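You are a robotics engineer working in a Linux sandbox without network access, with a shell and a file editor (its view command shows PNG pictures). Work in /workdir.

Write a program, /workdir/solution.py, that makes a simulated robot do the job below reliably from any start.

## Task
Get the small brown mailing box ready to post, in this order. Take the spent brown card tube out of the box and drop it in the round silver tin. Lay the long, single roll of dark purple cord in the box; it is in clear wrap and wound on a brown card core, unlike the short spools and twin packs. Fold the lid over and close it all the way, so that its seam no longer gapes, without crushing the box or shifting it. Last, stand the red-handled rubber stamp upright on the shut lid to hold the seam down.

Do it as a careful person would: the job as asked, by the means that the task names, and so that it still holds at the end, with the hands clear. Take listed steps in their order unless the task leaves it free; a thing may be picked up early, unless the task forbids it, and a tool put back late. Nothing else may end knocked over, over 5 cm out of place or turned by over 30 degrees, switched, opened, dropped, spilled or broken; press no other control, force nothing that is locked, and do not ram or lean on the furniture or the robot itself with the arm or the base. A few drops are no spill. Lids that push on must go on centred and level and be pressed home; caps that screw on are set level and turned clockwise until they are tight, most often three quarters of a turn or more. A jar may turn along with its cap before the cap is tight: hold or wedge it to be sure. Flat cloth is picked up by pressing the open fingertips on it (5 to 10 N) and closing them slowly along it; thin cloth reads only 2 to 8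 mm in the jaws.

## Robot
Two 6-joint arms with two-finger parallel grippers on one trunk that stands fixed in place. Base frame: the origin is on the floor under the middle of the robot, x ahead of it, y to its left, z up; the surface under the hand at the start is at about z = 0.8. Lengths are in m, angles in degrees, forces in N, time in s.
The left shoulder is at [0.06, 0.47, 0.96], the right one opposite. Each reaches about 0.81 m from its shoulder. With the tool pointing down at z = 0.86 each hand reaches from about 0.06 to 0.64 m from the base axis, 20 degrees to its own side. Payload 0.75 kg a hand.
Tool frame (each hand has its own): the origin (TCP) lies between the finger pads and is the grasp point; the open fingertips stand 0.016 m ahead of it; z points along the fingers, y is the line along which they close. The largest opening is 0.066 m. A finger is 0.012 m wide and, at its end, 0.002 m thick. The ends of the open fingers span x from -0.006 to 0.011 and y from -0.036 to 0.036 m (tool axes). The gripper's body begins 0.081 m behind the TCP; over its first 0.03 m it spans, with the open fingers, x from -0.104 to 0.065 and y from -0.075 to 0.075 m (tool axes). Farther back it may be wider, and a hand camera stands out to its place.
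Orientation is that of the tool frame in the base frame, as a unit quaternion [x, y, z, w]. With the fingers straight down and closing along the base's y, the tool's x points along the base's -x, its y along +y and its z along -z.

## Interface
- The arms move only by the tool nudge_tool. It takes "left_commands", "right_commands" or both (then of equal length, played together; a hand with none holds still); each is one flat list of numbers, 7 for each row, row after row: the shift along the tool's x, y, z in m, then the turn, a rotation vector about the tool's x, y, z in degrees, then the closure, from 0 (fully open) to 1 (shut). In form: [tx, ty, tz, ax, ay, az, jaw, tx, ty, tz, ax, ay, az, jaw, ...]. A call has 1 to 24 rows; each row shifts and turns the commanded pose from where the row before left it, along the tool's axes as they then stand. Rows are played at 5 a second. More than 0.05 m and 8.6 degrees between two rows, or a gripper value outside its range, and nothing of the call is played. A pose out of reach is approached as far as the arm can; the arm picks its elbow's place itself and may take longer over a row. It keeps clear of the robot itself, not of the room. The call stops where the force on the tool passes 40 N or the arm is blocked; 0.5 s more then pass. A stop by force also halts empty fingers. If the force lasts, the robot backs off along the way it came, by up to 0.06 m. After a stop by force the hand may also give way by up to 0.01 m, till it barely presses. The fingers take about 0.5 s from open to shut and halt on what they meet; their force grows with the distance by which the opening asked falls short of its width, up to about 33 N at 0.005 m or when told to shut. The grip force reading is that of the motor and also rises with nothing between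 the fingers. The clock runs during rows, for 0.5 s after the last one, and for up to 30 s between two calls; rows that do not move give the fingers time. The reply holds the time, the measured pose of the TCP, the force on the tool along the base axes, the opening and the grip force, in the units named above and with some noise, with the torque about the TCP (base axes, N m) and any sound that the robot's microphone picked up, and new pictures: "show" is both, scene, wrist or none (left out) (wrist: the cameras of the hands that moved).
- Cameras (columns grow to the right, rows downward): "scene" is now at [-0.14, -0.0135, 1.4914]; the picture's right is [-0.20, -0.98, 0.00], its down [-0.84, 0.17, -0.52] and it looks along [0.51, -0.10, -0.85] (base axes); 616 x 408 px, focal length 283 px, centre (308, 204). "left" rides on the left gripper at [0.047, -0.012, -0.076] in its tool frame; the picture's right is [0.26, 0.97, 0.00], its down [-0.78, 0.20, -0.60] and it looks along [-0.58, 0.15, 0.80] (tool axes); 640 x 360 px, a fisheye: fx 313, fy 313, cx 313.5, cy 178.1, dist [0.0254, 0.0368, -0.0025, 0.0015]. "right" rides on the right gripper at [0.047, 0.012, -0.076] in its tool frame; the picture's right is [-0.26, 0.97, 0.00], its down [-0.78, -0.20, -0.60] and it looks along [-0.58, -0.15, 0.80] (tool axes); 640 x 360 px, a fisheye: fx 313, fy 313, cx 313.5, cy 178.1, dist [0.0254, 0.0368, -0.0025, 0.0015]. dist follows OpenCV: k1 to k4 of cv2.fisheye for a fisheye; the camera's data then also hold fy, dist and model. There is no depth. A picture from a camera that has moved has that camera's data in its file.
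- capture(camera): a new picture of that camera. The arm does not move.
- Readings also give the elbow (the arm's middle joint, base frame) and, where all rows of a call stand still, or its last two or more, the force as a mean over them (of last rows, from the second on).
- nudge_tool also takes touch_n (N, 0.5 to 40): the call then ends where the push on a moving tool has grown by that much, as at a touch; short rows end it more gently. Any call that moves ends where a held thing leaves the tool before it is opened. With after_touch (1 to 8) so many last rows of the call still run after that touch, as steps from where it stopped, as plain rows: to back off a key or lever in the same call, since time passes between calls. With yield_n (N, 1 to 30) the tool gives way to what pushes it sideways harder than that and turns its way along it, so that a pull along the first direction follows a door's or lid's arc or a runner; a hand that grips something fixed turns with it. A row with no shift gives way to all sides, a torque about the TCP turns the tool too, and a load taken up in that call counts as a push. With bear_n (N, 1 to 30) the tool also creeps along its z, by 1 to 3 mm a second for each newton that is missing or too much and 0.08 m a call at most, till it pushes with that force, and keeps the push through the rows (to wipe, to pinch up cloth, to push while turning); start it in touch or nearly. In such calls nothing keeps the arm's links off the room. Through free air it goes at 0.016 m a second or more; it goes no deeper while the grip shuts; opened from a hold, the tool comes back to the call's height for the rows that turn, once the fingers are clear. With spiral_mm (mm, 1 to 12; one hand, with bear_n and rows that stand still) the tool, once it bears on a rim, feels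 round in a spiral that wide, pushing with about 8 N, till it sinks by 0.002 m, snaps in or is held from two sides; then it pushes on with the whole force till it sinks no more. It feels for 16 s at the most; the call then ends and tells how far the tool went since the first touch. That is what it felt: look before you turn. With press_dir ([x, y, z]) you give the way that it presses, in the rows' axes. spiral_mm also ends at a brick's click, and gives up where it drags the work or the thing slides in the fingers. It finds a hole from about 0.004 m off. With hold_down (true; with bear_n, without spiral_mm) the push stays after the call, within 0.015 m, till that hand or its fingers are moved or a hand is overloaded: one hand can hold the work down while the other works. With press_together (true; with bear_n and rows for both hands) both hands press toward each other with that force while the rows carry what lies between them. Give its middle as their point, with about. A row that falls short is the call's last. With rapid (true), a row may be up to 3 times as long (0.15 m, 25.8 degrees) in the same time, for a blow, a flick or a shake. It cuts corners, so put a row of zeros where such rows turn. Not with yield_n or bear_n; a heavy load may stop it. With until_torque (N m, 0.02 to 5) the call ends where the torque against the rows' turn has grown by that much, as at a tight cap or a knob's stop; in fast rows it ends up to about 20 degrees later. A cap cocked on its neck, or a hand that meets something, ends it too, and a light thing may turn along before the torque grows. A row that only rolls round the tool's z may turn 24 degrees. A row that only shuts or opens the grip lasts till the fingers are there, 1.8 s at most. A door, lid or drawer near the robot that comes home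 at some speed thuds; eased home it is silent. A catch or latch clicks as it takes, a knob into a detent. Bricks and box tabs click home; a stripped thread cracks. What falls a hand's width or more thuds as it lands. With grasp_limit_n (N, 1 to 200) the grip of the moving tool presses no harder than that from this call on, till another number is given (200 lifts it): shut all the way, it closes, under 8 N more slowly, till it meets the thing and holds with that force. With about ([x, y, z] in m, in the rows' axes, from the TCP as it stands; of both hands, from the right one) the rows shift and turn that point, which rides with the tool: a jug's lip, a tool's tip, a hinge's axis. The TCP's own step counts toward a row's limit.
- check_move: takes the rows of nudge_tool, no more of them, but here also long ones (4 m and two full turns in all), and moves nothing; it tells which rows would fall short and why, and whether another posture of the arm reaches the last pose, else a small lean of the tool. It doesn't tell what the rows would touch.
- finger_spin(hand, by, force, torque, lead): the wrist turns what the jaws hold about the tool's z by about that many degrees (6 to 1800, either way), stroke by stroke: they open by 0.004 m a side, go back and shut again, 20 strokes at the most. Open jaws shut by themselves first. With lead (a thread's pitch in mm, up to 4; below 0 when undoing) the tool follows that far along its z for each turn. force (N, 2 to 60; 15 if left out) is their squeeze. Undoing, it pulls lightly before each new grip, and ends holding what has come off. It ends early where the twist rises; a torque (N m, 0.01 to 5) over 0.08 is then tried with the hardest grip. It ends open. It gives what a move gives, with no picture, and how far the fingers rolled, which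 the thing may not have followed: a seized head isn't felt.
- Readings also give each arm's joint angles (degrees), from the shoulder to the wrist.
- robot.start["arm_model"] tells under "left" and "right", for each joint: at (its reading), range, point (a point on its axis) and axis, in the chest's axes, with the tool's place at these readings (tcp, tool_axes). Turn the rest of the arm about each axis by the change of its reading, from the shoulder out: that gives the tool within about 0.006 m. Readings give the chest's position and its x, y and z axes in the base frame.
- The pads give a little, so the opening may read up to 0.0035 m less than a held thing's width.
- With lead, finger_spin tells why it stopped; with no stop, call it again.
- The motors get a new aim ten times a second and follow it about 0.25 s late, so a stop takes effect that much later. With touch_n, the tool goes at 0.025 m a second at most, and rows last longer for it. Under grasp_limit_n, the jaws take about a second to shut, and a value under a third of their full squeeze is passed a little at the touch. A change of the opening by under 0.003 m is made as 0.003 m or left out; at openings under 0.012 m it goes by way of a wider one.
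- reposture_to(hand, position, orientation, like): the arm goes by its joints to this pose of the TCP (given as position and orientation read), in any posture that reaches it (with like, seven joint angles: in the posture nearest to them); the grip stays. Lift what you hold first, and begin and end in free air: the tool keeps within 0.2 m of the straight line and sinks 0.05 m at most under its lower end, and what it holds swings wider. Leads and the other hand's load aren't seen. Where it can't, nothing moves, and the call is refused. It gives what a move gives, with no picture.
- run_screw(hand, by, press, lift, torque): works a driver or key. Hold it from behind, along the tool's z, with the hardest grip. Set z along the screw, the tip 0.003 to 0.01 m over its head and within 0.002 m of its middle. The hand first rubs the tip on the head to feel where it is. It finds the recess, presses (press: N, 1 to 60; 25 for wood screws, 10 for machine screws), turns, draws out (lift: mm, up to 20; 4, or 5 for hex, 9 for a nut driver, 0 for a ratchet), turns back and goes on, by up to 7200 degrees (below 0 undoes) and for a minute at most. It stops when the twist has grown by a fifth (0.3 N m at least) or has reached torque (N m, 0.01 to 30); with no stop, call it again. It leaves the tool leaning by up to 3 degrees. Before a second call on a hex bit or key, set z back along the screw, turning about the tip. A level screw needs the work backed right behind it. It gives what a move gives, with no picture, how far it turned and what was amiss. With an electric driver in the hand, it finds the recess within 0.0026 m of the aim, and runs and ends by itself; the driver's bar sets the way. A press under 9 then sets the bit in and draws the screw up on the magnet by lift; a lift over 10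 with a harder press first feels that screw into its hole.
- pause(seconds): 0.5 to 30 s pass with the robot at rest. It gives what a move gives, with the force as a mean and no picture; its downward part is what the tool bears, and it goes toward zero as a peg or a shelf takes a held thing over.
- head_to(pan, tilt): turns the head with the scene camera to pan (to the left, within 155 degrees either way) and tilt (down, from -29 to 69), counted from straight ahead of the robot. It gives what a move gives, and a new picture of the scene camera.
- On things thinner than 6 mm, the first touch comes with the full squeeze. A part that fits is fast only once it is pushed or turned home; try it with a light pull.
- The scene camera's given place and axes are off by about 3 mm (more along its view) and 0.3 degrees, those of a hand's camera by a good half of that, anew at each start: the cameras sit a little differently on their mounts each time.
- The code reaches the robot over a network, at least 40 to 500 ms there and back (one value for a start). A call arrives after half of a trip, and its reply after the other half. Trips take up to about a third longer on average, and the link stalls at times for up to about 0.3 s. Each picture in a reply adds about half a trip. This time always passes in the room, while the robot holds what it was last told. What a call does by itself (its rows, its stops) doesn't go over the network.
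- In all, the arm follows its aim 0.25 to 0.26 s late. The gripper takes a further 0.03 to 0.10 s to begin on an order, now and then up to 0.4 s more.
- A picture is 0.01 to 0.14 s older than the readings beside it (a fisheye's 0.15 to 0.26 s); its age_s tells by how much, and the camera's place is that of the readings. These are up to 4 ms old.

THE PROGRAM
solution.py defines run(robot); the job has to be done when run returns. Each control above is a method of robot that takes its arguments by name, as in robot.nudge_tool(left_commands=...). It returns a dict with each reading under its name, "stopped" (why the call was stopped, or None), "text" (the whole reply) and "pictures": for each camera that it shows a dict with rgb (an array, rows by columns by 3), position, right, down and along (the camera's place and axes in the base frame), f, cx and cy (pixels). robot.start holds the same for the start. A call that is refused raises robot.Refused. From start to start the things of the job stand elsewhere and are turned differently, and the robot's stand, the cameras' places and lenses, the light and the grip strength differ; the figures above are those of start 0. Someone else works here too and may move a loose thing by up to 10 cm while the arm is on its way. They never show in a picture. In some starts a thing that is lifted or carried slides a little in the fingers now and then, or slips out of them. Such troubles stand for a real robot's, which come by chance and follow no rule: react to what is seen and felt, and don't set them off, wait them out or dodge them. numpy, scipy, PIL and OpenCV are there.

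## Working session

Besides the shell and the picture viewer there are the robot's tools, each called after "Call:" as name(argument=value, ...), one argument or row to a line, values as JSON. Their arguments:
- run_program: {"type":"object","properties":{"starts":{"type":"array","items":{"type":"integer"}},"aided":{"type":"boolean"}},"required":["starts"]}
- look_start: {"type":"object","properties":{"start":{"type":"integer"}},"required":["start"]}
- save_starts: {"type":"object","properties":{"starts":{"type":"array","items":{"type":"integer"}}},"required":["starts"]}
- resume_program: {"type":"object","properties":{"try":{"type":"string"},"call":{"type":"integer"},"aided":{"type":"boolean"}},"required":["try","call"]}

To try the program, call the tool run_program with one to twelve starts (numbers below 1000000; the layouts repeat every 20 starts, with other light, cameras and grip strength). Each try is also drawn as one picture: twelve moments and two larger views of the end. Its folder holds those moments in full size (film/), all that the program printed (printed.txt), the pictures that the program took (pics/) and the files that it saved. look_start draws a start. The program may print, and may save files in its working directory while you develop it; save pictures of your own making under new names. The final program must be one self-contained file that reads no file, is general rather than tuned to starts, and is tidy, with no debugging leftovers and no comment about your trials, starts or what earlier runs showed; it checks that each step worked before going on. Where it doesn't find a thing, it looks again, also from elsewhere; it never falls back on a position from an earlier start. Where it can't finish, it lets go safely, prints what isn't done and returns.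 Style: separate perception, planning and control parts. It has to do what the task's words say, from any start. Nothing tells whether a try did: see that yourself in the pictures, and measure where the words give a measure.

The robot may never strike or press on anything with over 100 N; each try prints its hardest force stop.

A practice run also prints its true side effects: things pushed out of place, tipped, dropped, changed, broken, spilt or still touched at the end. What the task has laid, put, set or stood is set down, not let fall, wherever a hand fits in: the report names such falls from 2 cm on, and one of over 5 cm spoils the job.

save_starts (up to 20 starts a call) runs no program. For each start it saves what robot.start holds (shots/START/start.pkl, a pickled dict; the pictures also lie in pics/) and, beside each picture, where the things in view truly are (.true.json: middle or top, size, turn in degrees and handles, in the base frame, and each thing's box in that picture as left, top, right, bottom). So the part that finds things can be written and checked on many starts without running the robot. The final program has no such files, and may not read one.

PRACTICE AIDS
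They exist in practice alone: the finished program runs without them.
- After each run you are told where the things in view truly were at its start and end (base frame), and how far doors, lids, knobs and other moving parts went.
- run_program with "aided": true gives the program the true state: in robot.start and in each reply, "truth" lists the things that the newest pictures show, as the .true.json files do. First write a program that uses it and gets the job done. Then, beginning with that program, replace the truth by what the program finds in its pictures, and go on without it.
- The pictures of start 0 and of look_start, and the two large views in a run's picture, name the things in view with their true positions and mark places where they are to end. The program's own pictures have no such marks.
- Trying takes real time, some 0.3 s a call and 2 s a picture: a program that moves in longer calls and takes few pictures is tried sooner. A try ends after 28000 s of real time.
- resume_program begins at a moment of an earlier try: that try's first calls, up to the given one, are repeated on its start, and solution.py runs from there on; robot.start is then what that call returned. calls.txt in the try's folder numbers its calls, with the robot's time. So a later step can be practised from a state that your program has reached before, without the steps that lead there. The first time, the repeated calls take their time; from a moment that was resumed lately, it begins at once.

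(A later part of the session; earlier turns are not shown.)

Call:
run_program(
  starts=[216,194,198,222,203,205],
  aided=true,
)

```text
start 216: the program ran to its end; ended at 239 s after 106 calls; force stops 0; side effects: none; picture: runs/046_start216/film.png
truly, at the start (base frame, m): spent card core middle [0.39, 0.0, 0.825], turned -90.0 degrees; scrap tin top [0.408, -0.288, 0.804], turned 116.0 degrees; wrapped purple cone middle [0.444, 0.176, 0.815], turned -90.0 degrees; mailing box top [0.39, 0.0, 0.804], turned 90.0 degrees; mailing box lid middle [0.318, 0.0, 0.901], turned to 110.0 degrees (shut 0.0, open 115.0); rubber stamp middle [0.329, -0.186, 0.839], turned -121.0 degrees; mailing box top top [0.314, 0.0, 0.905], turned 90.0 degrees; kraft mailing box middle [0.39, 0.0, 0.821], turned 90.0 degrees; scrap tin middle [0.408, -0.288, 0.825], turned 116.0 degrees; bench scale tare button middle [0.544, -0.255, 0.819], slid to -0.0 (shut 0.0, open 0.002); jade blue cord spool middle [0.603, 0.059, 0.922], turned -90.0 degrees; whale-fall blue cord spool middle [0.603, 0.089, 0.922], turned -90.0 degrees; prussian blue cord spool middle [0.603, 0.118, 0.922], turned -90.0 degrees; iceland blue cord spool middle [0.603, 0.148, 0.922], turned -90.0 degrees; kraft sample tray middle [0.62, 0.08, 0.944], turned -90.0 degrees; moonlight blue cord spool middle [0.632, 0.088, 0.956], turned -90.0 degrees
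truly, at the end (base frame, m): spent card core middle [0.39, 0.0, 0.825], turned -90.0 degrees; wrapped purple cone middle [0.477, 0.132, 0.814], turned -77.0 degrees; mailing box lid middle [0.318, 0.0, 0.901], turned to 110.0 degrees (shut 0.0, open 115.0); rubber stamp middle [0.329, -0.186, 0.839], turned -121.0 degrees; mailing box top top [0.314, 0.0, 0.905], turned 90.0 degrees; sponge middle [0.32, -0.6, 0.816]; scrap tin middle [0.408, -0.288, 0.825], turned 116.0 degrees; empty bobbin middle [0.525, 0.59, 0.822], turned 70.0 degrees; wrapped ivory spool middle [0.554, 0.444, 0.814], turned 46.0 degrees; wrapped coral spool middle [0.538, 0.336, 0.814], turned 72.0 degrees; wrapped lilac spool middle [0.527, 0.292, 0.814], turned 174.0 degrees; red cord sample sachet middle [0.55, -0.565, 0.801], turned -86.0 degrees; blue cord cone middle [0.605, 0.5, 0.862], turned -90.0 degrees; blossom twin pack middle [0.585, 0.389, 0.814], turned -52.0 degrees; green cord sample sachet middle [0.54, -0.645, 0.801], turned -96.0 degrees
truly, parts that move: mailing box lid turns from 0 (shut) to 115 (open) degrees: 110 at the start, 110 to 110 on the way, 110 at the end; bench scale tare button slides from 0 (shut) to 2 (open) mm: -0 at the start, -0 to -0 on the way, -0 at the end; spray bottle trigger turns from 0 (shut) to 20 (open) degrees: -0 at the start, -0 to -0 on the way, -0 at the end
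! 30 stopped in row 4 (left hand): the held thing left the tool; the commanded pose is now the measured one []
Not done: drop the card tube in the tin; lay the roll of cord in the box; close the lid; stand the stamp on the lid.

start 194: the program ran to its end; ended at 221 s after 96 calls; force stops 0; side effects: none; picture: runs/046_start194/film.png
truly, at the start (base frame, m): spent card core middle [0.39, 0.0, 0.825], turned -90.0 degrees; scrap tin top [0.395, -0.237, 0.804], turned 3.0 degrees; wrapped purple cone middle [0.444, 0.176, 0.815], turned -90.0 degrees; mailing box top [0.39, 0.0, 0.804], turned 90.0 degrees; mailing box lid middle [0.318, 0.0, 0.901], turned to 110.0 degrees (shut 0.0, open 115.0); rubber stamp middle [0.451, -0.36, 0.839], turned 31.0 degrees; mailing box top top [0.314, 0.0, 0.905], turned 90.0 degrees; scrap tin middle [0.395, -0.237, 0.825], turned 3.0 degrees; kraft mailing box middle [0.39, 0.0, 0.821], turned 90.0 degrees; bench scale tare button middle [0.544, -0.255, 0.819], slid to -0.0 (shut 0.0, open 0.002); whale-fall blue cord spool middle [0.603, 0.089, 0.922], turned -90.0 degrees; prussian blue cord spool middle [0.603, 0.118, 0.922], turned -90.0 degrees; jade blue cord spool middle [0.603, 0.059, 0.922], turned -90.0 degrees; iceland blue cord spool middle [0.603, 0.148, 0.922], turned -90.0 degrees; navy twin pack middle [0.562, -0.06, 0.814], turned -93.0 degrees; kraft sample tray middle [0.62, 0.08, 0.944], turned -90.0 degrees
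truly, at the end (base frame, m): spent card core middle [0.39, 0.0, 0.825], turned -90.0 degrees; wrapped purple cone middle [0.483, 0.114, 0.819], turned -74.0 degrees; mailing box top [0.39, 0.0, 0.804], turned 90.0 degrees; mailing box lid middle [0.318, 0.0, 0.901], turned to 110.0 degrees (shut 0.0, open 115.0); rubber stamp middle [0.451, -0.36, 0.839], turned 31.0 degrees; mailing box top top [0.314, 0.0, 0.905], turned 90.0 degrees; sponge middle [0.32, -0.6, 0.816]; scrap tin middle [0.395, -0.237, 0.825], turned 3.0 degrees; empty bobbin middle [0.535, 0.545, 0.822], turned 110.0 degrees; empty bobbin middle [0.525, 0.59, 0.822], turned 70.0 degrees; wrapped ivory spool middle [0.554, 0.444, 0.814], turned 46.0 degrees; wrapped coral spool middle [0.538, 0.336, 0.814], turned 72.0 degrees; wrapped lilac spool middle [0.527, 0.292, 0.814], turned 174.0 degrees; red cord sample sachet middle [0.55, -0.565, 0.801], turned -86.0 degrees; blue cord cone middle [0.605, 0.5, 0.862], turned -90.0 degrees; blossom twin pack middle [0.585, 0.389, 0.814], turned -52.0 degrees
truly, parts that move: mailing box lid turns from 0 (shut) to 115 (open) degrees: 110 at the start, 110 to 110 on the way, 110 at the end; bench scale tare button slides from 0 (shut) to 2 (open) mm: -0 at the start, -0 to -0 on the way, -0 at the end
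! 92 stopped in row 17 (left hand): the held thing left the tool; the commanded pose is now the measured one []
Not done: drop the card tube in the tin; lay the roll of cord in the box; close the lid; stand the stamp on the lid.

start 198: the program ran to its end; ended at 250 s after 101 calls; force stops 0; side effects: none; picture: runs/046_start198/film.png
truly, at the start (base frame, m): spent card core middle [0.39, 0.05, 0.825], turned -90.0 degrees; scrap tin top [0.421, -0.076, 0.804], turned 13.0 degrees; wrapped purple cone middle [0.444, 0.226, 0.815], turned -90.0 degrees; mailing box top [0.39, 0.05, 0.804], turned 90.0 degrees; mailing box lid middle [0.318, 0.05, 0.901], turned to 110.0 degrees (shut 0.0, open 115.0); rubber stamp middle [0.38, -0.212, 0.839], turned 82.0 degrees; mailing box top top [0.314, 0.05, 0.905], turned 90.0 degrees; scrap tin middle [0.421, -0.076, 0.825], turned 13.0 degrees; kraft mailing box middle [0.39, 0.05, 0.821], turned 90.0 degrees; prussian blue cord spool middle [0.603, 0.168, 0.922], turned -90.0 degrees; whale-fall blue cord spool middle [0.603, 0.139, 0.922], turned -90.0 degrees; iceland blue cord spool middle [0.603, 0.198, 0.922], turned -90.0 degrees; jade blue cord spool middle [0.603, 0.109, 0.922], turned -90.0 degrees; wave blue cord spool middle [0.632, 0.168, 0.956], turned -90.0 degrees; moonlight blue cord spool middle [0.632, 0.138, 0.956], turned -90.0 degrees; sea blue cord spool middle [0.632, 0.197, 0.956], turned -90.0 degrees
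truly, at the end (base frame, m): spent card core middle [0.39, 0.05, 0.825], turned -90.0 degrees; wrapped purple cone middle [0.47, 0.181, 0.814], turned -85.0 degrees; mailing box top [0.39, 0.05, 0.804], turned 90.0 degrees; mailing box lid middle [0.318, 0.05, 0.901], turned to 110.0 degrees (shut 0.0, open 115.0); rubber stamp middle [0.38, -0.212, 0.839], turned 82.0 degrees; mailing box top top [0.314, 0.05, 0.905], turned 90.0 degrees; sponge middle [0.32, -0.55, 0.816]; spray bottle trigger middle [0.388, -0.757, 1.025], turned to -0.0 degrees (shut 0.0, open 20.0); wrapped coral spool middle [0.538, 0.386, 0.814], turned 72.0 degrees; wrapped lilac spool middle [0.527, 0.341, 0.814], turned 174.0 degrees; wrapped ivory spool middle [0.554, 0.493, 0.814], turned 46.0 degrees; empty bobbin middle [0.535, 0.595, 0.822], turned 110.0 degrees; red cord sample sachet middle [0.55, -0.515, 0.801], turned -86.0 degrees; spray bottle middle [0.42, -0.775, 0.935], turned -30.0 degrees; empty bobbin middle [0.525, 0.64, 0.822], turned 70.0 degrees; green cord sample sachet middle [0.54, -0.595, 0.801], turned -96.0 degrees
truly, parts that move: mailing box lid turns from 0 (shut) to 115 (open) degrees: 110 at the start, 110 to 110 on the way, 110 at the end; bench scale tare button slides from 0 (shut) to 2 (open) mm: -0 at the start, -0 to -0 on the way, -0 at the end; spray bottle trigger turns from 0 (shut) to 20 (open) degrees: -0 at the start, -0 to -0 on the way, -0 at the end
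! 16 stopped in row 1 (left hand): the held thing left the tool; the commanded pose is now the measured one []
Not done: drop the card tube in the tin; lay the roll of cord in the box; close the lid; stand the stamp on the lid.

start 222: the program ran to its end; ended at 268 s after 111 calls; force stops 0; side effects: none; picture: runs/046_start222/film.png
truly, at the start (base frame, m): spent card core middle [0.39, 0.0, 0.825], turned -90.0 degrees; scrap tin top [0.303, -0.207, 0.804], turned -32.0 degrees; wrapped purple cone middle [0.444, 0.176, 0.815], turned -90.0 degrees; mailing box top [0.39, 0.0, 0.804], turned 90.0 degrees; mailing box lid middle [0.318, 0.0, 0.901], turned to 110.0 degrees (shut 0.0, open 115.0); rubber stamp middle [0.41, -0.277, 0.839], turned -136.0 degrees; mailing box top top [0.314, 0.0, 0.905], turned 90.0 degrees; scrap tin middle [0.303, -0.207, 0.825], turned -32.0 degrees; kraft mailing box middle [0.39, 0.0, 0.821], turned 90.0 degrees; bench scale tare button middle [0.544, -0.255, 0.819], slid to -0.0 (shut 0.0, open 0.002); whale-fall blue cord spool middle [0.603, 0.089, 0.922], turned -90.0 degrees; jade blue cord spool middle [0.603, 0.059, 0.922], turned -90.0 degrees; prussian blue cord spool middle [0.603, 0.118, 0.922], turned -90.0 degrees; iceland blue cord spool middle [0.603, 0.148, 0.922], turned -90.0 degrees; kraft sample tray middle [0.62, 0.08, 0.944], turned -90.0 degrees; moonlight blue cord spool middle [0.632, 0.088, 0.956], turned -90.0 degrees
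truly, at the end (base frame, m): spent card core middle [0.391, -0.005, 0.825], turned -92.0 degrees; scrap tin top [0.303, -0.207, 0.804], turned -32.0 degrees; wrapped purple cone middle [0.476, 0.091, 0.814], turned -90.0 degrees; mailing box lid middle [0.318, -0.002, 0.901], turned to 110.3 degrees (shut 0.0, open 115.0); rubber stamp middle [0.41, -0.277, 0.839], turned -136.0 degrees; mailing box top top [0.314, -0.002, 0.905], turned 88.0 degrees; sponge middle [0.32, -0.6, 0.816]; scrap tin middle [0.303, -0.207, 0.825], turned -32.0 degrees; empty bobbin middle [0.535, 0.545, 0.822], turned 110.0 degrees; empty bobbin middle [0.525, 0.59, 0.822], turned 70.0 degrees; wrapped ivory spool middle [0.554, 0.444, 0.814], turned 46.0 degrees; wrapped coral spool middle [0.538, 0.336, 0.814], turned 72.0 degrees; wrapped lilac spool middle [0.527, 0.292, 0.814], turned 174.0 degrees; red cord sample sachet middle [0.55, -0.565, 0.801], turned -86.0 degrees; blue cord cone middle [0.605, 0.5, 0.862], turned -90.0 degrees; blossom twin pack middle [0.585, 0.389, 0.814], turned -52.0 degrees
truly, parts that move: mailing box lid turns from 0 (shut) to 115 (open) degrees: 110 at the start, 110 to 110.3 on the way, 110.3 at the end; bench scale tare button slides from 0 (shut) to 2 (open) mm: -0 at the start, -0 to -0 on the way, -0 at the end; spray bottle trigger turns from 0 (shut) to 20 (open) degrees: -0 at the start, -0 to -0 on the way, -0 at the end
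! 92 stopped in row 4 (left hand): the held thing left the tool; the commanded pose is now the measured one []
Not done: drop the card tube in the tin; lay the roll of cord in the box; close the lid; stand the stamp on the lid.

start 203: the program ran to its end; ended at 198 s after 87 calls; force stops 0; side effects: none; picture: runs/046_start203/film.png
truly, at the start (base frame, m): spent card core middle [0.39, 0.0, 0.825], turned -90.0 degrees; scrap tin top [0.453, -0.295, 0.804], turned -90.0 degrees; wrapped purple cone middle [0.444, 0.176, 0.815], turned -90.0 degrees; mailing box top [0.39, 0.0, 0.804], turned 90.0 degrees; mailing box lid middle [0.318, 0.0, 0.901], turned to 110.0 degrees (shut 0.0, open 115.0); rubber stamp middle [0.333, -0.304, 0.839], turned 86.0 degrees; mailing box top top [0.314, 0.0, 0.905], turned 90.0 degrees; kraft mailing box middle [0.39, 0.0, 0.821], turned 90.0 degrees; scrap tin middle [0.453, -0.295, 0.825], turned -90.0 degrees; whale-fall blue cord spool middle [0.603, 0.089, 0.922], turned -90.0 degrees; prussian blue cord spool middle [0.603, 0.118, 0.922], turned -90.0 degrees; jade blue cord spool middle [0.603, 0.059, 0.922], turned -90.0 degrees; iceland blue cord spool middle [0.603, 0.148, 0.922], turned -90.0 degrees; moonlight blue cord spool middle [0.632, 0.088, 0.956], turned -90.0 degrees; kraft sample tray middle [0.62, 0.08, 0.944], turned -90.0 degrees; wave blue cord spool middle [0.632, 0.118, 0.956], turned -90.0 degrees
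truly, at the end (base frame, m): spent card core middle [0.39, 0.0, 0.825], turned -90.0 degrees; wrapped purple cone middle [0.477, 0.116, 0.814], turned -73.0 degrees; mailing box top [0.39, 0.0, 0.804], turned 90.0 degrees; mailing box lid middle [0.318, 0.0, 0.901], turned to 110.0 degrees (shut 0.0, open 115.0); rubber stamp middle [0.333, -0.304, 0.839], turned 86.0 degrees; mailing box top top [0.314, 0.0, 0.905], turned 90.0 degrees; sponge middle [0.32, -0.6, 0.816]; scrap tin middle [0.453, -0.295, 0.825], turned -90.0 degrees; spray bottle trigger middle [0.388, -0.807, 1.025], turned to -0.0 degrees (shut 0.0, open 20.0); empty bobbin middle [0.535, 0.545, 0.822], turned 110.0 degrees; empty bobbin middle [0.525, 0.59, 0.822], turned 70.0 degrees; wrapped ivory spool middle [0.554, 0.444, 0.814], turned 46.0 degrees; wrapped coral spool middle [0.538, 0.336, 0.814], turned 72.0 degrees; wrapped lilac spool middle [0.527, 0.292, 0.814], turned 174.0 degrees; red cord sample sachet middle [0.55, -0.565, 0.801], turned -86.0 degrees; blue cord cone middle [0.605, 0.5, 0.862], turned -90.0 degrees
truly, parts that move: mailing box lid turns from 0 (shut) to 115 (open) degrees: 110 at the start, 110 to 110 on the way, 110 at the end; bench scale tare button slides from 0 (shut) to 2 (open) mm: -0 at the start, -0 to -0 on the way, -0 at the end; spray bottle trigger turns from 0 (shut) to 20 (open) degrees: -0 at the start, -0 to -0 on the way, -0 at the end
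Not done: drop the card tube in the tin; lay the roll of cord in the box; close the lid; stand the stamp on the lid.

start 205: the program ran to its end; ended at 211 s after 88 calls; force stops 0; side effects: none; picture: runs/046_start205/film.png
truly, at the start (base frame, m): spent card core middle [0.39, 0.1, 0.825], turned -90.0 degrees; scrap tin top [0.412, -0.088, 0.804], turned -139.0 degrees; wrapped purple cone middle [0.444, 0.276, 0.815], turned -90.0 degrees; mailing box top [0.39, 0.1, 0.804], turned 90.0 degrees; mailing box lid middle [0.318, 0.1, 0.901], turned to 110.0 degrees (shut 0.0, open 115.0); rubber stamp middle [0.3, -0.183, 0.839], turned 72.0 degrees; mailing box top top [0.314, 0.1, 0.905], turned 90.0 degrees; kraft mailing box middle [0.39, 0.1, 0.821], turned 90.0 degrees; scrap tin middle [0.412, -0.088, 0.825], turned -139.0 degrees; whale-fall blue cord spool middle [0.603, 0.189, 0.922], turned -90.0 degrees; jade blue cord spool middle [0.603, 0.159, 0.922], turned -90.0 degrees; prussian blue cord spool middle [0.603, 0.218, 0.922], turned -90.0 degrees; iceland blue cord spool middle [0.603, 0.248, 0.922], turned -90.0 degrees; moonlight blue cord spool middle [0.632, 0.188, 0.956], turned -90.0 degrees; kraft sample tray middle [0.62, 0.18, 0.944], turned -90.0 degrees; wave blue cord spool middle [0.632, 0.218, 0.956], turned -90.0 degrees
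truly, at the end (base frame, m): spent card core middle [0.39, 0.1, 0.825], turned -90.0 degrees; wrapped purple cone middle [0.479, 0.276, 0.814], turned -96.0 degrees; mailing box top [0.39, 0.1, 0.804], turned 90.0 degrees; mailing box lid middle [0.318, 0.1, 0.901], turned to 110.0 degrees (shut 0.0, open 115.0); rubber stamp middle [0.3, -0.183, 0.839], turned 72.0 degrees; mailing box top top [0.314, 0.1, 0.905], turned 90.0 degrees; sponge middle [0.32, -0.5, 0.816]; spray bottle trigger middle [0.388, -0.707, 1.025], turned to -0.0 degrees (shut 0.0, open 20.0); spray bottle middle [0.42, -0.725, 0.935], turned -30.0 degrees; wrapped lilac spool middle [0.527, 0.392, 0.814], turned 174.0 degrees; wrapped coral spool middle [0.538, 0.436, 0.814], turned 72.0 degrees; red cord sample sachet middle [0.55, -0.465, 0.801], turned -86.0 degrees; green cord sample sachet middle [0.54, -0.545, 0.801], turned -96.0 degrees; wrapped ivory spool middle [0.554, 0.544, 0.814], turned 46.0 degrees; empty bobbin middle [0.535, 0.645, 0.822], turned 110.0 degrees; blossom twin pack middle [0.585, 0.489, 0.814], turned -52.0 degrees
truly, parts that move: mailing box lid turns from 0 (shut) to 115 (open) degrees: 110 at the start, 110 to 110 on the way, 110 at the end; bench scale tare button slides from 0 (shut) to 2 (open) mm: -0 at the start, -0 to -0 on the way, -0 at the end; spray bottle trigger turns from 0 (shut) to 20 (open) degrees: -0 at the start, -0 to -0 on the way, -0 at the end
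Not done: drop the card tube in the tin; lay the roll of cord in the box; close the lid; stand the stamp on the lid.
```

```bash
cd /workdir; ls runs | tail -30; wc -l src/*.py; cat dev/mk.sh; cat dev/exp10.py; cat dev/n8.py
```

```text
044_start200
044_start201
044_start202
044_start203
044_start204
044_start205
044_start206
044_start207
044_start208
044_start209
044_start210
044_start211
045_start212
045_start213
045_start214
045_start215
045_start216
045_start217
045_start218
045_start219
045_start220
045_start221
045_start222
045_start223
046_start194
046_start198
046_start203
046_start205
046_start216
046_start222
  117 src/00_head.py
  287 src/10_things.py
  257 src/20_see.py
  119 src/30_find.py
  384 src/40_plan.py
  156 src/50_control.py
  420 src/60_job.py
 1740 total
#!/bin/bash
# mk.sh [extras] -> traced solution.py ; mk.sh final -> clean
cd /workdir
if [ "$1" = final ]; then cat src/*.py > solution.py; else cat src/*.py dev/trace.py "$@" dev/rec.py > solution.py; fi
python3 -m py_compile solution.py && wc -l solution.py


# practice only: take the roll several times with different aims, and note how it sits in the fingers
def _exp():
    def do(self):
        self.survey()
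        arm = self.arms[0]; tool = attitude(0, 18)
        order = [0.0, 0.002, 0.004] * 2
        k = int(abs(self.robot.start['left_position'][0]) * 1e4) % 3
        for off in order[k:] + order[:k]:
            Roll.handle = lambda self, off=off: self.flat * np.array([0, off, 0])
            for misses in range(3):
                self.inspect(arm, Roll, tool)
                plan = plan_move(self.arms, self.bench, self.bench[Roll], in_box(self.bench))
                if not plan.arm: return
                try:
                    if self.pick(plan.arm, Roll, plan.grasp, misses):
                        print(' %3d AIM %.4f %s %.4f %.4f' % (len(REC.log) - 1, off, plan.arm.load.flat, plan.arm.taken_at, plan.arm.width()))
                        self.set_down(plan.arm); break
                except Slipped: self.note_slip(plan.arm)
    Job.do = do
_exp()
from v import *
import glob,re,os
def h(tr):
    t=np.radians(tr['tilt']); return (tr['foot_top_z'][1]-tr['foot_top_z'][0]-0.108*abs(np.cos(t)))/abs(np.sin(t))
for pre in sys.argv[1:]:
  out=[]
  for d in sorted(glob.glob(f'/workdir/runs/{pre}_start*')):
    r=d.split('/')[-1]
    if not os.path.exists(d+'/log.pkl'): continue
    txt=open(d+'/out.txt').read(); log=getlog(r)
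    m=re.search(r'^ *(\d+) pick (\w+) Roll.*=> (0\.\d+|True)',txt,re.M)
    if not m: continue
    i=int(m.group(1)); side=m.group(2)
    x=[x for x in log[i].get('truth',[]) if x['name']=='wrapped purple cone']
    if x: out.append('%d/%d'%(round(h(x[0])*1e3),round(log[i][side+'_width']*1e4)))
  print(pre,' '.join(out))
```

```bash
cd /workdir; for d in runs/046_start*; do echo == $d; grep -a -E "AIM|held thing|left the tool" $d/out.txt | cut -c1-200; done
```

```text
== runs/046_start194
  16 AIM 0.0000 True 0.0441 0.0441
  29 AIM 0.0020 True 0.0433 0.0433
  43 AIM 0.0040 True 0.0390 0.0328
  62 AIM 0.0000 True 0.0425 0.0425
  77 AIM 0.0020 True 0.0437 0.0437
  91 AIM 0.0040 True 0.0437 0.0437
! 92 stopped in row 17 (left hand): the held thing left the tool; the commanded pose is now the measured one []
== runs/046_start198
  15 AIM 0.0040 True 0.0425 0.0433
! 16 stopped in row 1 (left hand): the held thing left the tool; the commanded pose is now the measured one []
  28 AIM 0.0040 True 0.0435 0.0435
  41 AIM 0.0000 True 0.0408 0.0408
  54 AIM 0.0020 True 0.0407 0.0407
  71 AIM 0.0040 True 0.0405 0.0404
  84 AIM 0.0000 True 0.0407 0.0407
  97 AIM 0.0020 True 0.0410 0.0409
== runs/046_start203
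  15 AIM 0.0040 True 0.0444 0.0444
  30 AIM 0.0000 True 0.0441 0.0441
  43 AIM 0.0020 True 0.0430 0.0430
  56 AIM 0.0040 True 0.0423 0.0421
  69 AIM 0.0000 True 0.0437 0.0437
  83 AIM 0.0020 True 0.0421 0.0421
== runs/046_start205
  15 AIM 0.0000 True 0.0434 0.0440
  28 AIM 0.0020 True 0.0279 0.0279
  41 AIM 0.0040 True 0.0403 0.0403
  54 AIM 0.0000 True 0.0406 0.0406
  67 AIM 0.0020 True 0.0276 0.0276
  84 AIM 0.0040 False 0.0288 0.0288
== runs/046_start216
  17 AIM 0.0020 True 0.0429 0.0429
! 30 stopped in row 4 (left hand): the held thing left the tool; the commanded pose is now the measured one []
  42 AIM 0.0040 True 0.0423 0.0414
  57 AIM 0.0000 True 0.0432 0.0432
  71 AIM 0.0020 True 0.0378 0.0378
  87 AIM 0.0040 False 0.0300 0.0300
 102 AIM 0.0000 True 0.0438 0.0438
== runs/046_start222
  15 AIM 0.0000 True 0.0444 0.0444
  28 AIM 0.0020 True 0.0437 0.0437
  43 AIM 0.0040 True 0.0414 0.0414
  59 AIM 0.0000 True 0.0421 0.0323
  74 AIM 0.0020 True 0.0406 0.0406
! 92 stopped in row 4 (left hand): the held thing left the tool; the commanded pose is now the measured one []
 107 AIM 0.0040 True 0.0419 0.0419
```

```bash
cd /workdir; cat src/00_head.py src/10_things.py
```

```text
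"""Pack a mailing box: card tube into the tin, cord roll into the box, lid shut, stamp on top.

Perception fits the outlines of the things' shapes to the pictures, which also gives the error
of each hand's pose readings. Planning picks poses and routes that are in reach and clear of the
things. Control plays them on the soft arms. The job ties these together and checks every step.
Lengths are in metres and angles in degrees; a pose is a pair (position, rotation matrix).
"""
import copy
import functools
import itertools
from collections import namedtuple

import cv2
import numpy as np
from scipy.optimize import least_squares
from scipy.spatial.transform import Rotation

# ======================================================================== geometry

TABLE = 0.8
WORK_AREA = np.array([[0.17, -0.55], [0.58, 0.55]])
STOCK_LINE = 0.515    # beyond this x, the bench is heaped with other spools and packs
UP = np.array([0.0, 0.0, 1.0])


def rotation(vector):
    return cv2.Rodrigues(np.radians(vector, dtype=float))[0]


def turn(axes, angles):
    """Turns about the named axes, each as the turns before it have left it."""
    return functools.reduce(np.matmul, [rotation([angle * (axis == name) for name in "XYZ"])
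                                        for axis, angle in zip(axes, angles)])


def rotation_vector(matrix):
    return Rotation.from_matrix(matrix).as_rotvec(degrees=True)


def unit(vectors):
    return vectors / (np.linalg.norm(vectors, axis=-1, keepdims=True) + 1e-12)


def bearing(vector):
    return np.degrees(np.arctan2(vector[1], vector[0]))


def swing(start, end):
    """The least rotation that takes one direction to another, or an array of such."""
    angle = np.arccos((start * end).sum(-1, keepdims=True).clip(-1, 1))
    return Rotation.from_rotvec(unit(np.cross(start, end)) * angle).as_matrix()


def degrees_between(axes, other):
    return np.linalg.norm(rotation_vector(axes.T @ other))


def attitude(yaw, lean=0.0, side=0.0):
    """Tool axes with the fingers down, then tipped ahead by lean and to the left by side."""
    return turn("ZYX", [yaw, -lean, side]) @ np.diag([-1.0, 1.0, -1.0])


def moved(pose, shift):
    return pose[0] + shift, pose[1]


def placed(pose, points):
    return pose[0] + np.asarray(points) @ pose[1].T


def inverse(pose):
    return -pose[0] @ pose[1], pose[1].T


def chained(outer, inner):
    """The pose of what has the inner pose in the frame of the outer one."""
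    return placed(outer, inner[0]), outer[1] @ inner[1]


def between(start, end, step, degrees):
    """Poses on the straight way to end, at most step and degrees apart; start is left out."""
    shift, twist = end[0] - start[0], rotation_vector(start[1].T @ end[1])
    count = int(max(1, np.ceil(np.linalg.norm(shift) / step), np.ceil(np.linalg.norm(twist) / degrees)))
    return [(start[0] + shift * k / count, start[1] @ rotation(twist * k / count)) for k in range(1, count + 1)]


def thinned(poses, step, degrees):
    """As few of the closely spaced poses as keeps them at most step and degrees apart; the first is left out."""
    kept = poses[:1]
    for pose, following in zip(poses[1:], poses[2:]):
        if len(between(kept[-1], following, step, degrees)) > 1:
            kept.append(pose)
    return kept[1:] + poses[-1:]


def cuboid(xs, ys, zs):
    return np.array(list(itertools.product(xs, ys, zs)), float)


def edge_points(corners, count):
    """Points on the lines between all pairs of corners."""
    return np.concatenate([np.linspace(a, b, count) for a, b in itertools.combinations(corners, 2)])


def grid(reach, step):
    """Offsets on a square grid, up to reach from its middle."""
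    line = np.arange(-(reach // step), reach // step + 1) * step
    points = np.stack(np.meshgrid(line, line), -1).reshape(-1, 2)
    return points[np.linalg.norm(points, axis=1) <= reach + step / 2]


def lathe(profile, count=32):
    """Points of a body of revolution about z, from (radius, height) pairs."""
    angles = np.linspace(0, 2 * np.pi, count, endpoint=False)
    return np.array([[r * np.cos(a), r * np.sin(a), z] for r, z in profile for a in angles])


# ======================================================================== the things

# A tone is a weighted sum of the logarithms of red, green and blue. It is higher inside a part
# than around it, by about 1 across a clear edge, whatever the exposure and the colour cast.
KRAFT = np.array([0.9, 0.0, -1.0]) / 0.3
DEEP_BROWN = np.array([0.75, 0.0, -1.0]) / 0.3
RED = np.array([1.0, -1.0, 0.0]) / 0.7
DARK = np.array([-1.0, -1.0, -1.0]) / 2.0
DARK_PURPLE = np.array([-0.72, -0.72, 0.65]) / 0.45
BLUE = np.array([0.0, -1.0, 1.0]) / 0.33
MAGENTA = np.array([1.0, -2.0, 1.0]) / 0.33
STEEL = np.array([-1.0, 0.0, 0.85]) / 0.25
SHADE = np.array([-1.0, -1.0, -1.0]) / 0.7

# A convex part: its corner points, its tone, and the thing's other parts that hide its outline.
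# A flat one shows only from the side that it faces.
Part = namedtuple("Part", "points tone hidden_by faces", defaults=((), None))
# A cuboid between two opposite corners, which are given in the frame of its pose.
Block = namedtuple("Block", "pose low high")


def block_corners(block):
    return placed(block.pose, cuboid(*zip(block.low, block.high)))


def ledge(front, right, low, high):
    """A block on the bench that reaches from that x and y on, between two heights over its top."""
    return Block((TABLE * UP, np.eye(3)), (front, right, low), (1, 1, high))


def lying(height, yaws, spin=0.0, dip=0.0):
    """Stances with the thing's z level or dipping, one for each yaw."""
    return [(height, turn("ZYZ", [yaw, 90 + dip, spin])) for yaw in yaws]


class Thing:
    """A known shape. Its state is its position and a rotation vector that is added to its axes;
    spread tells how far off each of these numbers may be."""

    NAME, PARTS = "", ()
    STANCES = ()          # the ways in which it can rest: the height of its origin, and its axes
    PERCHES = ()          # and those in which it needs a wall to rest on or against
    SPREAD = (0.01, 0.01, 0.0005, 0.5, 0.5, 15)     # of its state, once it is roughly found
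    STEP = 0.004          # the spacing of the places at which it is looked for
    HUES = ()             # tones that its first part must show against what lies around it
    GRAIN = 0.0           # finer detail than this only disturbs the fit of its outline

    def __init__(self, position=np.zeros(3), axes=np.eye(3)):
        self.state, self.axes = np.r_[position, 0.0, 0.0, 0.0], axes
        self.spread = np.zeros(6)

    def at(self, position, axes):
        """A copy in another pose."""
        other = copy.deepcopy(self)
        other.state[:6], other.axes = np.r_[position, 0.0, 0.0, 0.0], axes
        return other

    def pose(self, state=None):
        state = self.state if state is None else state
        return state[:3].copy(), rotation(state[3:6]) @ self.axes

    def corners(self, state=None):
        pose = self.pose(state)
        return [placed(pose, part.points) for part in self.PARTS]

    def middle(self):
        corners = np.concatenate(self.corners())
        return (corners.min(0) + corners.max(0)) / 2

    def blocks(self):
        """Blocks that hold all of the thing's matter."""
        return [Block(self.pose(), part.points.min(0), part.points.max(0)) for part in self.PARTS
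                if part.faces is None]


class Box(Thing):
    """Its x runs from the hinge to the seam; the lid's angle is a seventh number of its state."""

    NAME, STEP, SPREAD = "mailing box", 0.008, Thing.SPREAD + (10,)
    DEPTH, WIDTH, HEIGHT, FLOOR, WALL = 0.104, 0.14, 0.042, 0.004, 0.003
    HINGE = np.array([-DEPTH / 2, 0.0, HEIGHT + 0.001])
    PARTS = (Part(cuboid((-DEPTH / 2, DEPTH / 2), (-WIDTH / 2, WIDTH / 2), (0, HEIGHT)), KRAFT, (1, 2)),
             Part(cuboid((0, 0.1075), (-WIDTH / 2, WIDTH / 2), (-0.001, 0.001)), KRAFT, (0, 2)),
             Part(cuboid((0.1055, 0.1075), (-0.059, 0.059), (-0.02, 0)), KRAFT, (0, 1)))
    STANCES = [(0.0, turn("Z", [yaw])) for yaw in range(-84, 85, 12)]

    def __init__(self, position=np.zeros(3), axes=np.eye(3), angle=110.0):
        super().__init__(position, axes)
        self.state, self.spread = np.r_[self.state, angle], np.zeros(7)

    @property
    def angle(self):
        return self.state[6]

    def opened(self, angle):
        return Box(*self.pose(), angle)

    def lid(self, state=None):
        """The lid's frame: at the hinge, x along the lid and z out of its top."""
        state = self.state if state is None else state
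        return chained(self.pose(state), (self.HINGE, rotation([0, -state[6], 0])))

    def corners(self, state=None):
        frames = self.pose(state), self.lid(state), self.lid(state)
        return [placed(frame, part.points) for frame, part in zip(frames, self.PARTS)]

    def middle(self):
        return placed(self.pose(), UP * self.HEIGHT / 2)

    def inset(self, points):
        """How far inside the walls the points lie, seen from above."""
        local = abs(placed(inverse(self.pose()), points))
        return np.minimum(self.DEPTH / 2 - local[..., 0], self.WIDTH / 2 - local[..., 1]) - self.WALL

    def blocks(self):
        x, y, z, wall = self.DEPTH / 2, self.WIDTH / 2, self.HEIGHT, self.WALL
        walls = [((-x, -y, 0), (wall - x, y, z)), ((x - wall, -y, 0), (x, y, z)),
                 ((-x, -y, 0), (x, wall - y, z)), ((-x, y - wall, 0), (x, y, z))]
        return ([Block(self.pose(), *ends) for ends in walls]
                + [Block(self.lid(), part.points.min(0), part.points.max(0)) for part in self.PARTS[1:]])


class Tin(Thing):
    NAME, RADIUS, HEIGHT, FLOOR = "tin", 0.036, 0.05, 0.004
    PARTS = (Part(lathe([(RADIUS - 0.001, HEIGHT)]), STEEL),
             Part(lathe([(RADIUS, 0), (RADIUS, HEIGHT)]), SHADE))
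    STANCES, SPREAD = [(0.0, np.eye(3))], (0.01, 0.01, 0.0005, 0, 0, 0)

    def inset(self, points):
        return self.RADIUS - 0.002 - np.linalg.norm(points[..., :2] - self.state[:2], axis=-1)

    def blocks(self):
        return [Block((self.state[:3], turn("Z", [angle])), (self.RADIUS - 0.002, -0.01, 0),
                      (self.RADIUS, 0.01, self.HEIGHT)) for angle in range(0, 360, 30)]


class Portable(Thing):
    """A thing that is round about its z where the fingers take it."""

    SPINE, BALL = (), 0.0115          # the middles and the radius of balls that fill it
    OPENINGS = (0.0, 0.0)   # of the fingers as they come to it: in the open, and by a wall
    SQUEEZE = 0.0         # in newtons
    WIDTH = 0.0           # what the opening reads with it in the fingers
    WIDTHS = (0.0, 0.0)   # and the least and the most that it may read
    SLACK = 0.012         # how much the fingers open to let go of it
    SKEW = 4.0            # how far the fingers may have to turn it as they close
    GRIPS = cuboid([0], [0], (0, 0.006, 0.011))     # how far along, beside and short of its handle they may close
    LEAN = -10            # of the hand that looks for it on the bench
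    PITCHES = (0, -15, 15, -35, 35)   # turns in the fingers that are tried when it is looked at there
    flat = True           # False while it may lie on edge

    def handle(self):
        """Where to take it, in its own frame."""
        return np.zeros(3)

    def balls(self):
        return placed(self.pose(), self.SPINE)

    def stops(self):
        """Stances in which it may be put down on the way: its first one, and its present one turned round."""
        position, axes = self.pose()
        height = position[2] - np.concatenate(self.corners())[:, 2].min()
        return self.STANCES[:1] + [(height, turn("Z", [yaw]) @ axes) for yaw in (0, 70, -70) if abs(axes[2, 2]) < 0.5]


class Tube(Portable):
    NAME, RADIUS, LENGTH = "card tube", 0.0115, 0.042
    PARTS = (Part(lathe([(RADIUS, -LENGTH / 2), (RADIUS, LENGTH / 2)]), DEEP_BROWN),
             Part(lathe([(RADIUS - 0.002, LENGTH / 2)]), SHADE, faces=UP),
             Part(lathe([(RADIUS - 0.002, -LENGTH / 2)]), SHADE, faces=-UP))
    STANCES = [(LENGTH / 2, np.eye(3))] + lying(RADIUS, range(0, 180, 20))
    PERCHES = lying(0.021, range(0, 360, 24), dip=35) + lying(0.0238, range(0, 360, 30), dip=60)
    SPINE = np.outer([-0.0095, 0, 0.0095], UP)
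    OPENINGS, SQUEEZE, WIDTH, WIDTHS = (0.048, 0.038), 6.0, 0.023, (0.012, 0.03)

    @property
    def SKEW(self):
        return 4.0 + 21.0 * abs(self.pose()[1][2, 2])

    def handle(self):
        return UP * 0.012 * self.pose()[1][2, 2]


class Roll(Portable):
    """Its wrap is longer at one end, and has a stiff fin that would keep the lid open if it stood up.

    It is known to lie flat if its label shows on top. Its x is then up, its y points to the fin,
    and its z to the label's end, where the wrap is shorter.
    """

    NAME, RADIUS, LENGTH, GRAIN = "roll of cord", 0.0152, 0.086, 0.0014
    PARTS = (Part(lathe([(0.011, -LENGTH / 2), (RADIUS, -0.037), (RADIUS, 0.037), (0.011, LENGTH / 2)]),
                  DARK_PURPLE),)
    HUES = (BLUE, MAGENTA)
    STANCES = lying(RADIUS, range(0, 180, 12))
    PERCHES = (lying(0.021, range(0, 180, 12)) + lying(RADIUS + Box.HEIGHT - Box.FLOOR / 2, range(0, 180, 12))
               + lying(0.033, range(0, 360, 12), dip=-23) + lying(0.04, range(0, 360, 12), dip=-35)
               + lying(0.043, range(0, 360, 12), dip=-46))
    SPINE = np.outer(np.linspace(-0.038, 0.038, 17), UP)
    WRAP = np.array([0.018, 0.018, 0.054])
    OPENINGS, SQUEEZE, WIDTH, WIDTHS, SLACK = (0.066, 0.054), 28.0, 0.043, (0.02, 0.052), 0.007
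    GRIPS = cuboid((0, -0.018, 0.018, -0.03, 0.03), (0, -0.007, 0.007, -0.013, 0.013), (0.005, 0.009))
    PITCHES = ()          # from so close, the glare on the wrap hides its ends
    FIN, TAIL = np.array([0, 0.013, 0]), np.array([0, 0, -0.011])     # how far the wrap reaches and is shifted
    ON_EDGE = 0.034       # if the fingers close further on it, the fin isn't between them
    LABEL = cuboid([RADIUS], np.arange(-0.003, 0.007, 0.001), np.arange(0.014, 0.029, 0.001))
    flat = False

    def handle(self):
        return self.flat * self.FIN / 2

    def blocks(self):
        return [Block(self.pose(), self.flat * self.TAIL - self.WRAP, self.flat * (self.TAIL + self.FIN) + self.WRAP)]


class Stamp(Portable):
    NAME = "stamp"
    PARTS = (Part(lathe([(0.0065, 0.0395), (0.0136, 0.062), (0.0137, 0.065), (0.0101, 0.0764), (0.004, 0.078)]),
                  RED, (1,)),
             Part(lathe([(0.0087, 0.024), (0.0085, 0.03), (0.0065, 0.0395)]), RED, (0,)),
             Part(cuboid((-0.0145, 0.0145), (-0.03, 0.03), (0.002, 0.0235)), DARK, (0, 1)))
    HUES = (RED * 1.5,)
    STANCES = ([(0.0, turn("Z", [yaw])) for yaw in range(0, 180, 15)]
               + lying(0.0145, range(0, 360, 15)) + lying(0.032, range(0, 360, 15), 90, 12))
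    SPINE = np.r_[cuboid([0], (-0.018, 0.018), [0.012]), np.outer(np.arange(0.012, 0.07, 0.009), UP)]
    OPENINGS, SQUEEZE, WIDTH, WIDTHS, SLACK, LEAN = (0.066, 0.05), 20.0, 0.026, (0.008, 0.033), 0.032, 15
    GRIPS = cuboid([0], (0, -0.011, 0.011), (0, 0.006, 0.011))

    def handle(self):
        return UP * 0.063


class Bench(dict):
    """The things, each under its class, as they were last seen."""

    # The top, which a fingertip may come close to, and the raised stock at the back of the bench.
    FIXTURES = [ledge(0, -1, -1, -0.008), ledge(0.57, -0.03, 0.06, 0.155), ledge(0.61, -0.03, 0.06, 0.22),
                ledge(0.67, -1, 0, 0.22)]
    # What a hand that is on its way keeps clear of besides: the top itself and the loose stock on it.
    STOCK = [ledge(0, -1, -1, 0.003), ledge(STOCK_LINE, -1, 0, 0.04)]

    def others(self, *kinds):
        return [thing for kind, thing in self.items() if kind not in kinds]

    def blocks(self, *left_out):
        return self.FIXTURES + [block for thing in self.others(*left_out) for block in thing.blocks()]

    def holder(self, point):
        """The kind of container that the point is in or close to, if any."""
        kind = max((Tin, Box), key=lambda kind: self[kind].inset(point))
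        return kind if self[kind].inset(point) > -0.04 else None

    def admits(self, thing):
        """Whether the thing could rest where it is: borne on both sides of its middle, and in no wall."""
        if not isinstance(thing, Portable):
            return True
        balls, axis = thing.balls(), thing.pose()[1][:, 2]
        gaps, further = (self.wall_gaps(balls + step * axis) - thing.BALL for step in (0, 0.002))
        propped = (gaps < 0.01) & (abs(further - gaps) > 0.0005)      # a wall that runs alongside bears nothing
        borne = propped | (balls[:, 2] - self.floor(balls, type(thing)) - thing.BALL < 0.01)
        reach = (balls - balls.mean(0))[borne, :2] @ axis[:2]
        return gaps.min() > -0.003 and (reach < 0.003).any() and (reach > -0.003).any()

    def opening(self, thing):
        """How wide the fingers are to be open as they come to the thing."""
        return thing.OPENINGS[int(self.wall_gaps(placed(thing.pose(), thing.handle())) < 0.055)]

    def wall_gaps(self, points):
        """How far the points are from the walls of the box and the tin."""
        gaps = np.full(np.shape(points)[:-1], np.inf)
        for container in self.others(Tube, Roll, Stamp):
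            aside, above = abs(container.inset(points) + 0.0015) - 0.0015, points[..., 2] - TABLE - container.HEIGHT
            gaps = np.minimum(gaps, np.hypot(aside.clip(0), above.clip(0)))
        return gaps

    def floor(self, points, kind):
        """The height at which a thing of that kind would come to rest under each point."""
        heights = np.full(np.shape(points)[:-1], TABLE)
        if issubclass(kind, Portable):
            if Box in self:
                top = Box.FLOOR if self[Box].angle > 30 else Box.HEIGHT + 0.002
                heights = np.where(self[Box].inset(points) > 0, TABLE + top, heights)
            if Tin in self:
                heights = np.where(self[Tin].inset(points) > 0, TABLE + Tin.FLOOR, heights)
        return heights
```

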